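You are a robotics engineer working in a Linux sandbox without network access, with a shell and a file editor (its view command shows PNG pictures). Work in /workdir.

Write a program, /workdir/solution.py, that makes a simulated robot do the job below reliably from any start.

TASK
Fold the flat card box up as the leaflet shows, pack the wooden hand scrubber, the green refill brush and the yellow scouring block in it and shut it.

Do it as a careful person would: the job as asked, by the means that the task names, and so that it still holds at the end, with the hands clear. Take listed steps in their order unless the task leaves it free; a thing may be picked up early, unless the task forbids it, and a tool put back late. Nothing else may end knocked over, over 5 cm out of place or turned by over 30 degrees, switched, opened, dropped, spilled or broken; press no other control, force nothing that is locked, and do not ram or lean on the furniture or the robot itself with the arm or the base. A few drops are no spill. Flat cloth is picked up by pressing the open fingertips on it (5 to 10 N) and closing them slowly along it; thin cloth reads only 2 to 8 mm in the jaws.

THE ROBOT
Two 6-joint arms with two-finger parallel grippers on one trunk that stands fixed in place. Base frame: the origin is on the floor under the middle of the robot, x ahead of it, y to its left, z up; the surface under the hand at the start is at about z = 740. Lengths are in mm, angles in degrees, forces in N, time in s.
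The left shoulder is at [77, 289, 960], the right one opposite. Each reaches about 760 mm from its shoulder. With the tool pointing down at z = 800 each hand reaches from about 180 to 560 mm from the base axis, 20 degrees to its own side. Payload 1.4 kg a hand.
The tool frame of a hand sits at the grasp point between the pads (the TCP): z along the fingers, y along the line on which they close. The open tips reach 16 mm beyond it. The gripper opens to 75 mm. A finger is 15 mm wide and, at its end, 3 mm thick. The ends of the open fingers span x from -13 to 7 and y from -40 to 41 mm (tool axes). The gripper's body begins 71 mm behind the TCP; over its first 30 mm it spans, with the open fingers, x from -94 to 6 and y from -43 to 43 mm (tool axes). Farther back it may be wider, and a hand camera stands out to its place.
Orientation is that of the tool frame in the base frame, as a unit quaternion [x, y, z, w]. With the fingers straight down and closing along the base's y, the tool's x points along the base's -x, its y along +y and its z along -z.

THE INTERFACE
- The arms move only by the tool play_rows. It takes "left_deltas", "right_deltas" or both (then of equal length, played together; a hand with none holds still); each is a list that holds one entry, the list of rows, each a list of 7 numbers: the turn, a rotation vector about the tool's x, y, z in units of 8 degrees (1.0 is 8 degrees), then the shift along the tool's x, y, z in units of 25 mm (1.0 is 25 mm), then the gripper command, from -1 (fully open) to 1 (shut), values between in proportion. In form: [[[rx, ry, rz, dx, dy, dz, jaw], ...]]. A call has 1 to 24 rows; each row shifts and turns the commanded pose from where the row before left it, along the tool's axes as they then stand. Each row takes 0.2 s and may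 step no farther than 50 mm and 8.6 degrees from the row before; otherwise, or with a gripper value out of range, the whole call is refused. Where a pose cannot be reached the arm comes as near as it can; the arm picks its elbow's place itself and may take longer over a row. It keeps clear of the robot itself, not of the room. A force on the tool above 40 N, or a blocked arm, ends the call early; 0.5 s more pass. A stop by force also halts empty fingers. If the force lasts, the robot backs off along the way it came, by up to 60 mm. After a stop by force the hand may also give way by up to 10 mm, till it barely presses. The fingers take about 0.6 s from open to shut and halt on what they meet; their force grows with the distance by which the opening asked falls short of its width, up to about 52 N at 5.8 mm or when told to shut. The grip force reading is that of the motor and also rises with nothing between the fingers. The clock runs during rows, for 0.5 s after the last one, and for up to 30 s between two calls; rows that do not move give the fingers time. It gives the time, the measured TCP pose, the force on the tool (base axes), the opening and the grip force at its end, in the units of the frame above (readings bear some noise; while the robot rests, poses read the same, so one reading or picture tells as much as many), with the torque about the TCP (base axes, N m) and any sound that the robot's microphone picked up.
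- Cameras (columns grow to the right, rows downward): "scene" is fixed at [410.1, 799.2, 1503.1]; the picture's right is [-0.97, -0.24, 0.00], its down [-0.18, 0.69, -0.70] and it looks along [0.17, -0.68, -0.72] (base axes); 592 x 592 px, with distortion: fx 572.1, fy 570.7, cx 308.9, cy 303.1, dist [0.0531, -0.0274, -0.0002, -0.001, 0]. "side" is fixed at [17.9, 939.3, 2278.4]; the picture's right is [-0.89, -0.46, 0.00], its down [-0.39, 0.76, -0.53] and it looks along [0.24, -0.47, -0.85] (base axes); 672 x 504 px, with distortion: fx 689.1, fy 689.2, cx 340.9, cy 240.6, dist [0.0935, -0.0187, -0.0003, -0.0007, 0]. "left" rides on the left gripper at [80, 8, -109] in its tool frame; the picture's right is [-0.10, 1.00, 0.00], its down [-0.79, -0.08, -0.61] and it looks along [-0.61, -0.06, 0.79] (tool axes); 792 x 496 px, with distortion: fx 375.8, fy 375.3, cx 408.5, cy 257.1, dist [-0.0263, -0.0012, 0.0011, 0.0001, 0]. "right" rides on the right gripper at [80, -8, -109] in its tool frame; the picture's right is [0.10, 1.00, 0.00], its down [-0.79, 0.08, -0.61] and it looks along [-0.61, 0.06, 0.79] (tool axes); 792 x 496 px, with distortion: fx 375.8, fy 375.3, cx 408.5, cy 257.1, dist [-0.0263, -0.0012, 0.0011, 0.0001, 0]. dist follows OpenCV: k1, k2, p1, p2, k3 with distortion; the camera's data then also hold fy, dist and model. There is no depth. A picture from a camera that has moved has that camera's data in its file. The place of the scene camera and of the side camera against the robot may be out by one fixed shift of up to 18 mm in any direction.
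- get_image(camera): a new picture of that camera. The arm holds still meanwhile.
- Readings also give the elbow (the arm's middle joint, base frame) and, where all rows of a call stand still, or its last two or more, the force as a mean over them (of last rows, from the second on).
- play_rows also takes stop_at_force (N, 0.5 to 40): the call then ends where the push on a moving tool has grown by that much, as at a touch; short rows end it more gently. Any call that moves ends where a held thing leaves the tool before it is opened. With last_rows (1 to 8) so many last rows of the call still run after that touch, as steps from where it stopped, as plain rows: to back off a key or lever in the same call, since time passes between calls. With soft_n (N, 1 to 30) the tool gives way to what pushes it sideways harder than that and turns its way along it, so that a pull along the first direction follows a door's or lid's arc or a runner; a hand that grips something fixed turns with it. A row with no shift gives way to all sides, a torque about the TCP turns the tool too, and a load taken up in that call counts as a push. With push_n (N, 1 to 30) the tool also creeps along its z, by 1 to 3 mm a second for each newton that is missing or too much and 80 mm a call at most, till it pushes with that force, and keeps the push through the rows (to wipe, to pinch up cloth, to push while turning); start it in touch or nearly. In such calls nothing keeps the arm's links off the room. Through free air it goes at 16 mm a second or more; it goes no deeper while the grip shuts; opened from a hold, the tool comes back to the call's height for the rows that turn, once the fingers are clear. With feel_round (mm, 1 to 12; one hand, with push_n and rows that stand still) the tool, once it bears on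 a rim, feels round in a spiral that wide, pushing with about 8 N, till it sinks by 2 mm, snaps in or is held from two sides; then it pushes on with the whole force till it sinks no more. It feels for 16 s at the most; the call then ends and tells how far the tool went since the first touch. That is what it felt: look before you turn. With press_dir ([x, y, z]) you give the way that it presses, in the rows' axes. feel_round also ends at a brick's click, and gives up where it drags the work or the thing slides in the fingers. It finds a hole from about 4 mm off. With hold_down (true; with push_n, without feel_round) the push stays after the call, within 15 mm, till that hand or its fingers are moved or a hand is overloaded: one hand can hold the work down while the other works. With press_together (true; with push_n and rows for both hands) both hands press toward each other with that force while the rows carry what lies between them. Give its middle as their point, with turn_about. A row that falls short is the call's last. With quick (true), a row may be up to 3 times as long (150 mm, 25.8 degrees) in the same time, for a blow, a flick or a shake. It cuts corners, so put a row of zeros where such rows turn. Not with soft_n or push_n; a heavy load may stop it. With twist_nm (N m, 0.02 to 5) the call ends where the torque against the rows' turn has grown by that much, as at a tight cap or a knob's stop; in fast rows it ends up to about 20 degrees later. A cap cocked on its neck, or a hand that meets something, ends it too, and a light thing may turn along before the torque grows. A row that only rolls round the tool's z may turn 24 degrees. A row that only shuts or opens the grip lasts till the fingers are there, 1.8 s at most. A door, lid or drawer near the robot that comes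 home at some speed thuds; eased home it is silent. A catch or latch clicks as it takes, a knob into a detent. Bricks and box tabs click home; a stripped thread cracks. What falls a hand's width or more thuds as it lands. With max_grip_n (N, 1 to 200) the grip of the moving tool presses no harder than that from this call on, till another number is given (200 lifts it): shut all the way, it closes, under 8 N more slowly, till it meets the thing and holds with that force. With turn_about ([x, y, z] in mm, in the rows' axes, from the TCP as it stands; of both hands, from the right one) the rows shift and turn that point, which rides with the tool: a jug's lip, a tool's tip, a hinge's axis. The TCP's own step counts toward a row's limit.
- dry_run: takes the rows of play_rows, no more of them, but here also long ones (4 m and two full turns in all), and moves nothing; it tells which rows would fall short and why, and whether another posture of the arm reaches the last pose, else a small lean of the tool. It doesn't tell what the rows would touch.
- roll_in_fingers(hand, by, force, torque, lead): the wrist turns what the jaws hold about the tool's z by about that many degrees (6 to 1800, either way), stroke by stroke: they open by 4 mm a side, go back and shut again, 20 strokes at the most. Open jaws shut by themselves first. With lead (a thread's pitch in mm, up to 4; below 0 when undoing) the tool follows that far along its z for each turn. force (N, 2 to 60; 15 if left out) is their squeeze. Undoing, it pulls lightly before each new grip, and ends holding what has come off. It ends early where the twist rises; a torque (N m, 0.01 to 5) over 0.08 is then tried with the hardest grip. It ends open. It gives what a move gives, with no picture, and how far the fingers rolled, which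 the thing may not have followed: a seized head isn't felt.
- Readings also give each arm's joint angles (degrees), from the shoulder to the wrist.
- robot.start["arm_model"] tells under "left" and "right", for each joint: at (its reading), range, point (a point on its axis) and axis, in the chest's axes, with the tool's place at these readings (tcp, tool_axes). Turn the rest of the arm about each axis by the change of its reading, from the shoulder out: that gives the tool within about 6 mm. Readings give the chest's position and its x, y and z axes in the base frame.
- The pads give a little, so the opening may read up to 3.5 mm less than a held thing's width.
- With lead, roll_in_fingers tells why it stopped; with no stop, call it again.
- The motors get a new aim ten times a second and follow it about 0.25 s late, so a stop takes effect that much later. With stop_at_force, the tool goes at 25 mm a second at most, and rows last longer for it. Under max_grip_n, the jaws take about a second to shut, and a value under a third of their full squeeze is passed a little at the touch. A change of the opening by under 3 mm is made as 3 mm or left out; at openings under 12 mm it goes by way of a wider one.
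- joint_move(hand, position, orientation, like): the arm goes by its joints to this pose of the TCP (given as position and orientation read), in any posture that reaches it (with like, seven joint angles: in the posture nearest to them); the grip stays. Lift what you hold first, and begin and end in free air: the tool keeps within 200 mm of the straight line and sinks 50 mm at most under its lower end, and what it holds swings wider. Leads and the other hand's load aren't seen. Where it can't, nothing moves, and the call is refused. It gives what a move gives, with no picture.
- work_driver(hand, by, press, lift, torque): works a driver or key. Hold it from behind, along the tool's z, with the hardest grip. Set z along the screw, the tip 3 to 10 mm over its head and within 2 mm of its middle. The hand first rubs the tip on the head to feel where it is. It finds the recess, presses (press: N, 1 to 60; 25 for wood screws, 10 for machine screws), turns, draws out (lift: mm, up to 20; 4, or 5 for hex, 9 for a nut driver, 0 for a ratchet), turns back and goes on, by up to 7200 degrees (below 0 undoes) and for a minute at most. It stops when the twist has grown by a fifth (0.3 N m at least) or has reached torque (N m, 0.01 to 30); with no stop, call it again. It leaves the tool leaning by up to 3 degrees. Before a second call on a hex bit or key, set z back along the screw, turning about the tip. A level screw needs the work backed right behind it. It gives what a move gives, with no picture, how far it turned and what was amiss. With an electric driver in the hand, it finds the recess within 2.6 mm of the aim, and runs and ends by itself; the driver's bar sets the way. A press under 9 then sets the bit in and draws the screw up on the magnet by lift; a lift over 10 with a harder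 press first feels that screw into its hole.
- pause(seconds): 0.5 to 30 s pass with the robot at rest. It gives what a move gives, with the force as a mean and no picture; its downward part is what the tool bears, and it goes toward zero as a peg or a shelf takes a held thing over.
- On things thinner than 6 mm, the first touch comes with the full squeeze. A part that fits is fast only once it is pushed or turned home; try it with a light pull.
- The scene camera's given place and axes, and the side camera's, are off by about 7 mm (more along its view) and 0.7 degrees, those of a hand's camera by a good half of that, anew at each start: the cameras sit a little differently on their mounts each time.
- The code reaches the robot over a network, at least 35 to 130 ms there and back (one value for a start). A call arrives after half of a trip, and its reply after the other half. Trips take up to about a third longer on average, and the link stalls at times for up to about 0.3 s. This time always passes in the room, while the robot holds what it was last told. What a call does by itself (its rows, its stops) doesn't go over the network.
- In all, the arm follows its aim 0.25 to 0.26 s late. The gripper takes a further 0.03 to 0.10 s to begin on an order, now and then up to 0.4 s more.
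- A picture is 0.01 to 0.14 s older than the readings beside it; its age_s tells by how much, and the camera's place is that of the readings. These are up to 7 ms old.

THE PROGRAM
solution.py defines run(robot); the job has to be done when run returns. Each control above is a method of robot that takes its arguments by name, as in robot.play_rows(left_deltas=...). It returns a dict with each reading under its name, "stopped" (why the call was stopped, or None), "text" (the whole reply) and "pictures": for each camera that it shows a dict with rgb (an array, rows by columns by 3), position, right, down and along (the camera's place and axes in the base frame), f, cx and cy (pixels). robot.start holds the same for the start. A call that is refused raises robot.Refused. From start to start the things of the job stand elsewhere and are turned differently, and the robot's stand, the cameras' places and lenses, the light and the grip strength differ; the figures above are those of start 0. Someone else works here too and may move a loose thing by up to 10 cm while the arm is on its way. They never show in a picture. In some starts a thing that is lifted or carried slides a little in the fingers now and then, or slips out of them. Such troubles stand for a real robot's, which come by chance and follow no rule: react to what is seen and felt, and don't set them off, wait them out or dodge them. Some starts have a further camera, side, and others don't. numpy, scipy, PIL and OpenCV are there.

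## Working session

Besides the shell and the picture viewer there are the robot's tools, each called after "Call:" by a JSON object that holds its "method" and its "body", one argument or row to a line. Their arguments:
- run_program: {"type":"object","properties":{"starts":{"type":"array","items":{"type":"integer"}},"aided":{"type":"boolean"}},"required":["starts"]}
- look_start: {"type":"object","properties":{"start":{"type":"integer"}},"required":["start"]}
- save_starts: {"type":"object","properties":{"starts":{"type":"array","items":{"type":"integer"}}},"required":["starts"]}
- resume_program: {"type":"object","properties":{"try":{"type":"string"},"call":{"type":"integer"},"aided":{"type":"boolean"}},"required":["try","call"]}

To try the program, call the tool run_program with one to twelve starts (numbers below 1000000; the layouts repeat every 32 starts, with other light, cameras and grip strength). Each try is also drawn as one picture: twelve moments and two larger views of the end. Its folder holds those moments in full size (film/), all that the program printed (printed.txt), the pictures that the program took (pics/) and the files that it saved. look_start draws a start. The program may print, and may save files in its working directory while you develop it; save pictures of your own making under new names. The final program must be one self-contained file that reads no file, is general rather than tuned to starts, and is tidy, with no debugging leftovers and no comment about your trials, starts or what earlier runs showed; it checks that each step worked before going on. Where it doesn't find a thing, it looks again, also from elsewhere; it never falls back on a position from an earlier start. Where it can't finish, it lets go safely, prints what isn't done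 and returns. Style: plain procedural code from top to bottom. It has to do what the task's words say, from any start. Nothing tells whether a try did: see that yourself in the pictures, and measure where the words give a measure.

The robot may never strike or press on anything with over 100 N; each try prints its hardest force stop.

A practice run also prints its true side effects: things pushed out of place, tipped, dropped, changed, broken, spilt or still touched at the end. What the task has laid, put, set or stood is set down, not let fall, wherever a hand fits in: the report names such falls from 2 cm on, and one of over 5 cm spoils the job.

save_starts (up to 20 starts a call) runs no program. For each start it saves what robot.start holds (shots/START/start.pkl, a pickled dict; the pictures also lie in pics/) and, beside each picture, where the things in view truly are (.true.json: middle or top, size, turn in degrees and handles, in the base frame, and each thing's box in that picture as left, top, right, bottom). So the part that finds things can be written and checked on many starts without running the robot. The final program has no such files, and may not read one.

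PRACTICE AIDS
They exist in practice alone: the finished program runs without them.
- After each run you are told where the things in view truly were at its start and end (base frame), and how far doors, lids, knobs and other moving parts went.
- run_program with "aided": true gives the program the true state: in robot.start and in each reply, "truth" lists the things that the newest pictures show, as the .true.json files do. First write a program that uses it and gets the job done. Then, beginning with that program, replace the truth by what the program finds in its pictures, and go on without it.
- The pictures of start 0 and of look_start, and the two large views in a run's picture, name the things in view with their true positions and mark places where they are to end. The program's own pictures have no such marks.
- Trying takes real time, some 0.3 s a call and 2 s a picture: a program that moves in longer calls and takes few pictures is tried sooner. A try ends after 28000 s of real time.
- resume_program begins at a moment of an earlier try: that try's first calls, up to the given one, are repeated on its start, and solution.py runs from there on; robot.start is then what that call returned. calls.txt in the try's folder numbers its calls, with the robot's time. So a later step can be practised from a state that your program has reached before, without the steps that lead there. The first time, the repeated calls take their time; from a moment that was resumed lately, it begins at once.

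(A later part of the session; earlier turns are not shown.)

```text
truly, at the end (base frame, mm): flat card box middle [399.0, 112.0, 741.0], turned -6.0 degrees; wooden hand scrubber middle [426.0, 85.0, 753.0], turned 174.0 degrees; flat card box inside top [399.0, 113.0, 743.0], turned -6.0 degrees; green refill brush middle [436.0, 146.0, 753.0], turned -45.0 degrees; yellow scouring block middle [359.0, 127.0, 753.0], turned 84.0 degrees; flat card box left back ear middle [341.0, 192.0, 767.0], turned to 89.5 degrees (shut 90.0, open 0.0); flat card box back wall middle [407.0, 189.0, 768.0], turned to 87.8 degrees (shut 90.0, open 0.0); flat card box left lid wing middle [310.0, 126.0, 771.0], turned to 96.8 degrees (shut 90.0, open 0.0); flat card box right back ear middle [474.0, 177.0, 768.0], turned to 89.5 degrees (shut 90.0, open 0.0); flat card box left side middle [303.0, 122.0, 768.0], turned to 91.1 degrees (shut 90.0, open 0.0); flat card box lid middle [399.0, 119.0, 791.0], turned to 94.8 degrees (shut 90.0, open 0.0); grey order tray middle [608.0, -269.0, 746.0], turned 92.0 degrees; tea towel middle [641.0, 582.0, 760.0], its own corners [[754.0, 507.0, 769.0], [754.0, 656.0, 745.0], [540.0, 656.0, 745.0], [532.0, 511.0, 764.0]], 25% lying open; white towel tub middle [643.0, 580.0, 765.0], turned -90.0 degrees
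truly, parts that move: flat card box left back ear turns from 90 (shut) to 0 (open) degrees: 0 at the start, -55.6 to 161.4 on the way, 89.5 at the end; flat card box left side turns from 90 (shut) to 0 (open) degrees: 0 at the start, 0 to 154.1 on the way, 91.1 at the end; flat card box left lid wing turns from 90 (shut) to 0 (open) degrees: 0 at the start, 0 to 172 on the way, 96.8 at the end; flat card box back wall turns from 90 (shut) to 0 (open) degrees: -0 at the start, -1.6 to 90.5 on the way, 87.8 at the end; flat card box left front ear turns from 90 (shut) to 0 (open) degrees: -0 at the start, -55.7 to 165.4 on the way, 89.6 at the end; flat card box lid turns from 90 (shut) to 0 (open) degrees: 0 at the start, -0.9 to 94.8 on the way, 94.8 at the end; flat card box lid flap turns from 90 (shut) to 0 (open) degrees: 0 at the start, 0 to 111.9 on the way, 84.9 at the end; flat card box front wall turns from 90 (shut) to 0 (open) degrees: -0 at the start, -0 to 90.5 on the way, 89.5 at the end
the right hand is far off its path
the inner wall is not between the fingers

start 284: the program ran to its end; ended at 1702 s after 968 calls; force stops 0; side effects: none; picture: runs/069_start284/film.png
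truly, at the start (base frame, mm): flat card box middle [404.0, 239.0, 741.0], turned -119.0 degrees; wooden hand scrubber middle [504.0, -78.0, 754.0], turned 137.0 degrees; flat card box inside top [405.0, 239.0, 743.0], turned -119.0 degrees; green refill brush middle [440.0, -134.0, 754.0], turned -47.0 degrees; yellow scouring block middle [379.0, -193.0, 754.0], turned 130.0 degrees; flat card box right front ear middle [255.0, 181.0, 741.0], turned to -0.0 degrees (shut 90.0, open 0.0); flat card box right side middle [344.0, 132.0, 741.0], turned to 0.0 degrees (shut 90.0, open 0.0); flat card box front wall middle [313.0, 289.0, 741.0], turned to -0.0 degrees (shut 90.0, open 0.0); flat card box wall top middle [287.0, 304.0, 741.0], turned to -0.0 degrees (shut 90.0, open 0.0); flat card box inner wall middle [261.0, 318.0, 741.0], turned to -0.0 degrees (shut 90.0, open 0.0); flat card box right back ear middle [434.0, 82.0, 741.0], turned to 0.0 degrees (shut 90.0, open 0.0); flat card box back wall middle [494.0, 189.0, 741.0], turned to -0.0 degrees (shut 90.0, open 0.0); flat card box left front ear middle [373.0, 397.0, 741.0], turned to -0.0 degrees (shut 90.0, open 0.0); flat card box left side middle [463.0, 347.0, 741.0], turned to 0.0 degrees (shut 90.0, open 0.0); flat card box right lid wing middle [529.0, 42.0, 741.0], turned to 0.0 degrees (shut 90.0, open 0.0); flat card box left back ear middle [553.0, 298.0, 741.0], turned to 0.0 degrees (shut 90.0, open 0.0)
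truly, at the end (base frame, mm): flat card box middle [391.0, 104.0, 741.0], turned -9.0 degrees; wooden hand scrubber middle [422.0, 76.0, 753.0], turned 172.0 degrees; flat card box inside top [391.0, 105.0, 743.0], turned -9.0 degrees; green refill brush middle [419.0, 133.0, 753.0], turned 27.0 degrees; flat card box left back ear middle [337.0, 187.0, 768.0], turned to 89.5 degrees (shut 90.0, open 0.0); flat card box back wall middle [403.0, 180.0, 768.0], turned to 87.8 degrees (shut 90.0, open 0.0); flat card box left lid wing middle [302.0, 123.0, 771.0], turned to 93.8 degrees (shut 90.0, open 0.0); flat card box right back ear middle [469.0, 165.0, 768.0], turned to 89.5 degrees (shut 90.0, open 0.0); flat card box left side middle [296.0, 119.0, 768.0], turned to 90.5 degrees (shut 90.0, open 0.0); flat card box lid middle [392.0, 110.0, 791.0], turned to 94.8 degrees (shut 90.0, open 0.0); grey order tray middle [460.0, -124.0, 746.0], turned 133.0 degrees
truly, parts that move: flat card box right front ear turns from 90 (shut) to 0 (open) degrees: -0 at the start, -57.8 to 166.7 on the way, 89.6 at the end; flat card box right side turns from 90 (shut) to 0 (open) degrees: 0 at the start, 0 to 154.8 on the way, 90.7 at the end; flat card box front wall turns from 90 (shut) to 0 (open) degrees: -0 at the start, -0 to 90.6 on the way, 89.5 at the end; flat card box wall top turns from 90 (shut) to 0 (open) degrees: -0 at the start, -0 to 98.8 on the way, 81 at the end; flat card box inner wall turns from 90 (shut) to 0 (open) degrees: -0 at the start, -0.7 to 109.5 on the way, 98.1 at the end; flat card box right back ear turns from 90 (shut) to 0 (open) degrees: 0 at the start, -57.8 to 166.7 on the way, 89.5 at the end; flat card box back wall turns from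 90 (shut) to 0 (open) degrees: -0 at the start, -0.6 to 90.5 on the way, 87.8 at the end; flat card box left front ear turns from 90 (shut) to 0 (open) degrees: -0 at the start, -28 to 158.3 on the way, 89.6 at the end
the right hand is far off its path

start 285: the program ran to its end; ended at 1845 s after 1028 calls; force stops 1, the hardest at 40 N; side effects: none; picture: runs/069_start285/film.png
truly, at the start (base frame, mm): flat card box middle [437.0, 203.0, 741.0], turned -13.0 degrees; wooden hand scrubber middle [566.0, -66.0, 754.0], turned 156.0 degrees; flat card box inside top [437.0, 204.0, 743.0], turned -13.0 degrees; green refill brush middle [524.0, -140.0, 754.0], turned -28.0 degrees; yellow scouring block middle [486.0, -217.0, 754.0], turned 149.0 degrees; flat card box left front ear middle [294.0, 131.0, 741.0], turned to -0.0 degrees (shut 90.0, open 0.0); flat card box front wall middle [413.0, 102.0, 741.0], turned to -0.0 degrees (shut 90.0, open 0.0); flat card box wall top middle [407.0, 73.0, 741.0], turned to -0.0 degrees (shut 90.0, open 0.0); grey order tray middle [526.0, -141.0, 746.0], turned 152.0 degrees; flat card box left side middle [317.0, 231.0, 741.0], turned to 0.0 degrees (shut 90.0, open 0.0); flat card box inner wall middle [400.0, 44.0, 741.0], turned to 0.0 degrees (shut 90.0, open 0.0); flat card box left back ear middle [341.0, 331.0, 741.0], turned to 0.0 degrees (shut 90.0, open 0.0); flat card box right front ear middle [533.0, 75.0, 741.0], turned to -0.0 degrees (shut 90.0, open 0.0); flat card box back wall middle [461.0, 303.0, 741.0], turned to -0.0 degrees (shut 90.0, open 0.0); flat card box right side middle [557.0, 174.0, 741.0], turned to 0.0 degrees (shut 90.0, open 0.0); flat card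 box right back ear middle [580.0, 274.0, 741.0], turned to 0.0 degrees (shut 90.0, open 0.0)
truly, at the end (base frame, mm): flat card box middle [391.0, 107.0, 741.0], turned -7.0 degrees; wooden hand scrubber middle [418.0, 81.0, 753.0], turned 173.0 degrees; flat card box inside top [391.0, 109.0, 743.0], turned -7.0 degrees; green refill brush middle [422.0, 142.0, 753.0], turned 47.0 degrees; yellow scouring block middle [347.0, 124.0, 753.0], turned -96.0 degrees; flat card box left back ear middle [334.0, 188.0, 768.0], turned to 89.5 degrees (shut 90.0, open 0.0); flat card box back wall middle [401.0, 184.0, 768.0], turned to 87.8 degrees (shut 90.0, open 0.0); flat card box right back ear middle [467.0, 171.0, 767.0], turned to 89.5 degrees (shut 90.0, open 0.0); flat card box left lid wing middle [302.0, 123.0, 771.0], turned to 93.4 degrees (shut 90.0, open 0.0); flat card box lid middle [392.0, 114.0, 792.0], turned to 94.5 degrees (shut 90.0, open 0.0); flat card box left side middle [296.0, 119.0, 768.0], turned to 90.2 degrees (shut 90.0, open 0.0)
truly, parts that move: flat card box left front ear turns from 90 (shut) to 0 (open) degrees: -0 at the start, -15.6 to 147.9 on the way, 89.6 at the end; flat card box front wall turns from 90 (shut) to 0 (open) degrees: -0 at the start, -0 to 91.3 on the way, 89.6 at the end; flat card box wall top turns from 90 (shut) to 0 (open) degrees: -0 at the start, -0 to 99.1 on the way, 79.7 at the end; flat card box left side turns from 90 (shut) to 0 (open) degrees: 0 at the start, 0 to 142.2 on the way, 90.2 at the end; flat card box inner wall turns from 90 (shut) to 0 (open) degrees: 0 at the start, -1.5 to 109.1 on the way, 99.4 at the end; flat card box left back ear turns from 90 (shut) to 0 (open) degrees: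 0 at the start, -15.6 to 157.1 on the way, 89.5 at the end; flat card box right front ear turns from 90 (shut) to 0 (open) degrees: -0 at the start, -56.2 to 165.3 on the way, 89.6 at the end; flat card box back wall turns from 90 (shut) to 0 (open) degrees: -0 at the start, -1.6 to 90.5 on the way, 87.8 at the end
the left arm was held up
the left hand is far off its path

start 286: the program ran to its end; ended at 1893 s after 1049 calls; force stops 0; side effects: none; picture: runs/069_start286/film.png
truly, at the start (base frame, mm): flat card box middle [536.0, 151.0, 741.0], turned 21.0 degrees; wooden hand scrubber middle [617.0, -126.0, 754.0], turned 113.0 degrees; flat card box inside top [536.0, 152.0, 743.0], turned 21.0 degrees; green refill brush middle [535.0, -150.0, 754.0], turned -71.0 degrees; yellow scouring block middle [456.0, -180.0, 754.0], turned 106.0 degrees; flat card box left back ear middle [385.0, 203.0, 741.0], turned to 0.0 degrees (shut 90.0, open 0.0); grey order tray middle [536.0, -153.0, 746.0], turned 109.0 degrees; flat card box left side middle [421.0, 107.0, 741.0], turned to 0.0 degrees (shut 90.0, open 0.0); flat card box left lid wing middle [359.0, 302.0, 741.0], turned to 0.0 degrees (shut 90.0, open 0.0); flat card box left front ear middle [458.0, 11.0, 741.0], turned to -0.0 degrees (shut 90.0, open 0.0); flat card box back wall middle [499.0, 247.0, 741.0], turned to -0.0 degrees (shut 90.0, open 0.0); flat card box lid middle [465.0, 339.0, 741.0], turned to 0.0 degrees (shut 90.0, open 0.0); flat card box inner wall middle [594.0, -1.0, 741.0], turned to 0.0 degrees (shut 90.0, open 0.0); flat card box front wall middle [573.0, 54.0, 741.0], turned to -0.0 degrees (shut 90.0, open 0.0); flat card box wall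 top middle [584.0, 26.0, 741.0], turned to -0.0 degrees (shut 90.0, open 0.0); flat card box lid flap middle [431.0, 426.0, 741.0], turned to 0.0 degrees (shut 90.0, open 0.0)
truly, at the end (base frame, mm): flat card box middle [401.0, 112.0, 741.0], turned -7.0 degrees; wooden hand scrubber middle [433.0, 87.0, 753.0], turned 175.0 degrees; flat card box inside top [401.0, 114.0, 743.0], turned -7.0 degrees; green refill brush middle [431.0, 146.0, 753.0], turned -87.0 degrees; flat card box left back ear middle [343.0, 193.0, 768.0], turned to 89.5 degrees (shut 90.0, open 0.0); flat card box back wall middle [410.0, 189.0, 768.0], turned to 87.8 degrees (shut 90.0, open 0.0); flat card box left lid wing middle [310.0, 127.0, 771.0], turned to 89.6 degrees (shut 90.0, open 0.0); flat card box right back ear middle [476.0, 178.0, 768.0], turned to 89.5 degrees (shut 90.0, open 0.0); flat card box left side middle [305.0, 123.0, 768.0], turned to 90.4 degrees (shut 90.0, open 0.0); flat card box lid middle [402.0, 119.0, 791.0], turned to 94.9 degrees (shut 90.0, open 0.0)
truly, parts that move: flat card box left back ear turns from 90 (shut) to 0 (open) degrees: 0 at the start, -30.7 to 164.7 on the way, 89.5 at the end; flat card box left side turns from 90 (shut) to 0 (open) degrees: 0 at the start, 0 to 147.6 on the way, 90.4 at the end; flat card box left lid wing turns from 90 (shut) to 0 (open) degrees: 0 at the start, 0 to 167.8 on the way, 89.6 at the end; flat card box left front ear turns from 90 (shut) to 0 (open) degrees: -0 at the start, -30.7 to 160.8 on the way, 89.6 at the end; flat card box back wall turns from 90 (shut) to 0 (open) degrees: -0 at the start, -1.3 to 90.5 on the way, 87.8 at the end; flat card box lid turns from 90 (shut) to 0 (open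) degrees: 0 at the start, -0.6 to 94.9 on the way, 94.9 at the end; flat card box inner wall turns from 90 (shut) to 0 (open) degrees: 0 at the start, -1.5 to 109.5 on the way, 99 at the end; flat card box front wall turns from 90 (shut) to 0 (open) degrees: -0 at the start, -0 to 90.5 on the way, 89.6 at the end

start 291: the program ran to its end; ended at 1845 s after 1038 calls; force stops 0; side effects: none; picture: runs/069_start291/film.png
truly, at the start (base frame, mm): flat card box middle [431.0, 230.0, 741.0], turned -43.0 degrees; wooden hand scrubber middle [357.0, -82.0, 754.0], turned -102.0 degrees; flat card box inside top [432.0, 232.0, 743.0], turned -43.0 degrees; green refill brush middle [438.0, -109.0, 754.0], turned 74.0 degrees; yellow scouring block middle [520.0, -130.0, 754.0], turned -109.0 degrees; flat card box left side middle [340.0, 314.0, 741.0], turned to 0.0 degrees (shut 90.0, open 0.0); flat card box left front ear middle [271.0, 239.0, 741.0], turned to -0.0 degrees (shut 90.0, open 0.0); flat card box front wall middle [360.0, 155.0, 741.0], turned to -0.0 degrees (shut 90.0, open 0.0); grey order tray middle [439.0, -106.0, 746.0], turned -106.0 degrees; flat card box wall top middle [340.0, 133.0, 741.0], turned to -0.0 degrees (shut 90.0, open 0.0); flat card box left back ear middle [410.0, 389.0, 741.0], turned to 0.0 degrees (shut 90.0, open 0.0); flat card box inner wall middle [320.0, 111.0, 741.0], turned to 0.0 degrees (shut 90.0, open 0.0); flat card box back wall middle [501.0, 306.0, 741.0], turned to -0.0 degrees (shut 90.0, open 0.0); flat card box right side middle [521.0, 146.0, 741.0], turned to 0.0 degrees (shut 90.0, open 0.0); flat card box right front ear middle [451.0, 71.0, 741.0], turned to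 -0.0 degrees (shut 90.0, open 0.0); flat card box left lid wing middle [488.0, 457.0, 741.0], turned to 0.0 degrees (shut 90.0, open 0.0)
truly, at the end (base frame, mm): flat card box middle [392.0, 90.0, 741.0], turned -6.0 degrees; wooden hand scrubber middle [419.0, 68.0, 753.0], turned -6.0 degrees; flat card box inside top [392.0, 92.0, 743.0], turned -6.0 degrees; green refill brush middle [423.0, 123.0, 753.0], turned -176.0 degrees; yellow scouring block middle [352.0, 106.0, 753.0], turned -96.0 degrees; flat card box left back ear middle [332.0, 170.0, 767.0], turned to 89.5 degrees (shut 90.0, open 0.0); flat card box back wall middle [399.0, 167.0, 768.0], turned to 87.7 degrees (shut 90.0, open 0.0); flat card box right back ear middle [465.0, 157.0, 768.0], turned to 89.5 degrees (shut 90.0, open 0.0); flat card box left lid wing middle [302.0, 103.0, 773.0], turned to 93.6 degrees (shut 90.0, open 0.0); flat card box lid middle [392.0, 97.0, 793.0], turned to 93.3 degrees (shut 90.0, open 0.0); tea towel middle [541.0, 682.0, 760.0], its own corners [[654.0, 607.0, 769.0], [654.0, 756.0, 745.0], [440.0, 756.0, 745.0], [432.0, 611.0, 764.0]], 25% lying open; flat card box left side middle [296.0, 99.0, 768.0], turned to 91.1 degrees (shut 90.0, open 0.0); white towel tub middle [543.0, 680.0, 765.0], turned -90.0 degrees
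truly, parts that move: flat card box left side turns from 90 (shut) to 0 (open) degrees: 0 at the start, 0 to 149.5 on the way, 91.1 at the end; flat card box left front ear turns from 90 (shut) to 0 (open) degrees: -0 at the start, -37.1 to 159 on the way, 89.6 at the end; flat card box front wall turns from 90 (shut) to 0 (open) degrees: -0 at the start, -0 to 90.6 on the way, 89.5 at the end; flat card box wall top turns from 90 (shut) to 0 (open) degrees: -0 at the start, -0 to 98.8 on the way, 80.6 at the end; flat card box left back ear turns from 90 (shut) to 0 (open) degrees: 0 at the start, -37.1 to 157 on the way, 89.5 at the end; flat card box inner wall turns from 90 (shut) to 0 (open) degrees: 0 at the start, -0.7 to 111.5 on the way, 98.5 at the end; flat card box back wall turns from 90 (shut) to 0 (open) degrees: -0 at the start, -1.8 to 90.5 on the way, 87.7 at the end; flat card box right side turns from 90 (shut) to 0 (open) degrees: 0 at the start, 0 to 152.1 on the way, 90.3 at the end

start 299: the program ran to its end; ended at 1863 s after 1042 calls; force stops 0; side effects: none; picture: runs/069_start299/film.png
truly, at the start (base frame, mm): flat card box middle [502.0, 122.0, 741.0], turned 19.0 degrees; wooden hand scrubber middle [596.0, -323.0, 754.0], turned 45.0 degrees; flat card box inside top [502.0, 124.0, 743.0], turned 19.0 degrees; green refill brush middle [543.0, -257.0, 754.0], turned -139.0 degrees; yellow scouring block middle [485.0, -194.0, 754.0], turned 38.0 degrees; flat card box left side middle [385.0, 83.0, 741.0], turned to 0.0 degrees (shut 90.0, open 0.0); flat card box left back ear middle [353.0, 180.0, 741.0], turned to 0.0 degrees (shut 90.0, open 0.0); flat card box left front ear middle [418.0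, -14.0, 741.0], turned to -0.0 degrees (shut 90.0, open 0.0); flat card box left lid wing middle [331.0, 280.0, 741.0], turned to 0.0 degrees (shut 90.0, open 0.0); flat card box back wall middle [469.0, 220.0, 741.0], turned to -0.0 degrees (shut 90.0, open 0.0); flat card box front wall middle [535.0, 24.0, 741.0], turned to -0.0 degrees (shut 90.0, open 0.0); flat card box wall top middle [545.0, -4.0, 741.0], turned to -0.0 degrees (shut 90.0, open 0.0); flat card box inner wall middle [554.0, -32.0, 741.0], turned to 0.0 degrees (shut 90.0, open 0.0); flat card box lid middle [438.0, 313.0, 741.0], turned to 0.0 degrees (shut 90.0, open 0.0); flat card box right side middle [619.0, 161.0, 741.0], turned to 0.0 degrees (shut 90.0, open 0.0); flat card box lid flap middle [408.0, 402.0, 741.0], turned to 0.0 degrees (shut 90.0, open 0.0)
truly, at the end (base frame, mm): flat card box middle [397.0, 119.0, 741.0], turned -5.0 degrees; wooden hand scrubber middle [424.0, 95.0, 753.0], turned -4.0 degrees; flat card box inside top [397.0, 120.0, 743.0], turned -5.0 degrees; green refill brush middle [427.0, 149.0, 753.0], turned -30.0 degrees; yellow scouring block middle [355.0, 131.0, 753.0], turned 86.0 degrees; flat card box left back ear middle [336.0, 198.0, 768.0], turned to 89.5 degrees (shut 90.0, open 0.0); flat card box back wall middle [403.0, 196.0, 768.0], turned to 87.8 degrees (shut 90.0, open 0.0); flat card box right back ear middle [470.0, 186.0, 768.0], turned to 89.5 degrees (shut 90.0, open 0.0); flat card box left lid wing middle [306.0, 131.0, 771.0], turned to 91.6 degrees (shut 90.0, open 0.0); flat card box lid middle [398.0, 126.0, 791.0], turned to 94.8 degrees (shut 90.0, open 0.0); flat card box left side middle [301.0, 127.0, 768.0], turned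 to 90.4 degrees (shut 90.0, open 0.0); tea towel middle [591.0, 582.0, 760.0], its own corners [[704.0, 507.0, 769.0], [704.0, 656.0, 745.0], [490.0, 656.0, 745.0], [482.0, 511.0, 764.0]], 25% lying open; grey order tray middle [551.0, -260.0, 746.0], turned 40.0 degrees; white towel tub middle [593.0, 580.0, 765.0], turned -90.0 degrees; flat card box right lid wing middle [488.0, 116.0, 771.0], turned to 92.0 degrees (shut 90.0, open 0.0)
truly, parts that move: flat card box left side turns from 90 (shut) to 0 (open) degrees: 0 at the start, 0 to 150.4 on the way, 90.4 at the end; flat card box left back ear turns from 90 (shut) to 0 (open) degrees: 0 at the start, -42.1 to 163.3 on the way, 89.5 at the end; flat card box left front ear turns from 90 (shut) to 0 (open) degrees: -0 at the start, -42.2 to 158.5 on the way, 89.6 at the end; flat card box left lid wing turns from 90 (shut) to 0 (open) degrees: 0 at the start, 0 to 170.7 on the way, 91.6 at the end; flat card box back wall turns from 90 (shut) to 0 (open) degrees: -0 at the start, -1.2 to 90.5 on the way, 87.8 at the end; flat card box front wall turns from 90 (shut) to 0 (open) degrees: -0 at the start, -0 to 90.5 on the way, 89.6 at the end; flat card box wall top turns from 90 (shut) to 0 (open) degrees: -0 at the start, -0 to 98.5 on the way, 80.3 at the end; flat card box inner wall turns from 90 (shut) to 0 (open) degrees: 0 at the start, -1.6 to 109.1 on the way, 98.9 at the end
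the right arm was held up

start 301: the program ran to its end; ended at 1641 s after 960 calls; force stops 1, the hardest at 40 N; side effects: none; picture: runs/069_start301/film.png
truly, at the start (base frame, mm): flat card box middle [330.0, 224.0, 741.0], turned -112.0 degrees; wooden hand scrubber middle [434.0, -107.0, 754.0], turned 102.0 degrees; flat card box inside top [332.0, 224.0, 743.0], turned -112.0 degrees; green refill brush middle [350.0, -116.0, 754.0], turned -82.0 degrees; yellow scouring block middle [266.0, -131.0, 754.0], turned 95.0 degrees; grey order tray middle [350.0, -119.0, 746.0], turned 98.0 degrees; flat card box back wall middle [426.0, 185.0, 741.0], turned to -0.0 degrees (shut 90.0, open 0.0); flat card box front wall middle [235.0, 263.0, 741.0], turned to -0.0 degrees (shut 90.0, open 0.0); flat card box right side middle [284.0, 110.0, 741.0], turned to 0.0 degrees (shut 90.0, open 0.0); flat card box left side middle [377.0, 338.0, 741.0], turned to 0.0 degrees (shut 90.0, open 0.0); flat card box wall top middle [207.0, 275.0, 741.0], turned to -0.0 degrees (shut 90.0, open 0.0); flat card box right back ear middle [379.0, 72.0, 741.0], turned to 0.0 degrees (shut 90.0, open 0.0); flat card box right front ear middle [189.0, 149.0, 741.0], turned to -0.0 degrees (shut 90.0, open 0.0); flat card box left back ear middle [472.0, 299.0, 741.0], turned to 0.0 degrees (shut 90.0, open 0.0); flat card box inner wall middle [180.0, 286.0, 741.0], turned to -0.0 degrees (shut 90.0, open 0.0); flat card box left front ear middle [282.0, 377.0, 741.0], turned to -0.0 degrees (shut 90.0, open 0.0)
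truly, at the end (base frame, mm): flat card box middle [391.0, 112.0, 741.0], turned -8.0 degrees; wooden hand scrubber middle [414.0, 84.0, 753.0], turned 173.0 degrees; flat card box inside top [391.0, 114.0, 743.0], turned -8.0 degrees; green refill brush middle [420.0, 143.0, 753.0], turned -79.0 degrees; yellow scouring block middle [348.0, 132.0, 753.0], turned 81.0 degrees; flat card box left back ear middle [334.0, 194.0, 768.0], turned to 89.5 degrees (shut 90.0, open 0.0); flat card box back wall middle [401.0, 189.0, 768.0], turned to 87.7 degrees (shut 90.0, open 0.0); flat card box right back ear middle [467.0, 176.0, 768.0], turned to 89.5 degrees (shut 90.0, open 0.0); flat card box left lid wing middle [301.0, 129.0, 772.0], turned to 93.7 degrees (shut 90.0, open 0.0); flat card box lid middle [392.0, 119.0, 792.0], turned to 94.2 degrees (shut 90.0, open 0.0); flat card box left side middle [295.0, 125.0, 768.0], turned to 90.1 degrees (shut 90.0, open 0.0); tea towel middle [541.0, 682.0, 760.0], its own corners [[654.0, 607.0, 769.0], [654.0, 756.0, 745.0], [440.0, 756.0, 745.0], [432.0, 611.0, 764.0]], 25% lying open; white towel tub middle [543.0, 680.0, 765.0], turned -90.0 degrees; grey order tray middle [356.0, -111.0, 746.0], turned 98.0 degrees
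truly, parts that move: flat card box back wall turns from 90 (shut) to 0 (open) degrees: -0 at the start, -0.7 to 90.5 on the way, 87.7 at the end; flat card box front wall turns from 90 (shut) to 0 (open) degrees: -0 at the start, -0.1 to 90.5 on the way, 89.5 at the end; flat card box right side turns from 90 (shut) to 0 (open) degrees: 0 at the start, 0 to 152 on the way, 89.6 at the end; flat card box left side turns from 90 (shut) to 0 (open) degrees: 0 at the start, 0 to 149.9 on the way, 90.1 at the end; flat card box wall top turns from 90 (shut) to 0 (open) degrees: -0 at the start, -0 to 98.6 on the way, 80.5 at the end; flat card box right back ear turns from 90 (shut) to 0 (open) degrees: 0 at the start, -47.3 to 163.4 on the way, 89.5 at the end; flat card box right front ear turns from 90 (shut) to 0 (open) degrees: -0 at the start, -47.4 to 160.4 on the way, 89.6 at the end; flat card box left back ear turns from 90 (shut) to 0 (open) degrees: 0 at the start, -39.1 to 157.1 on the way, 89.5 at the end
the left arm was held up
the left arm was held up
```

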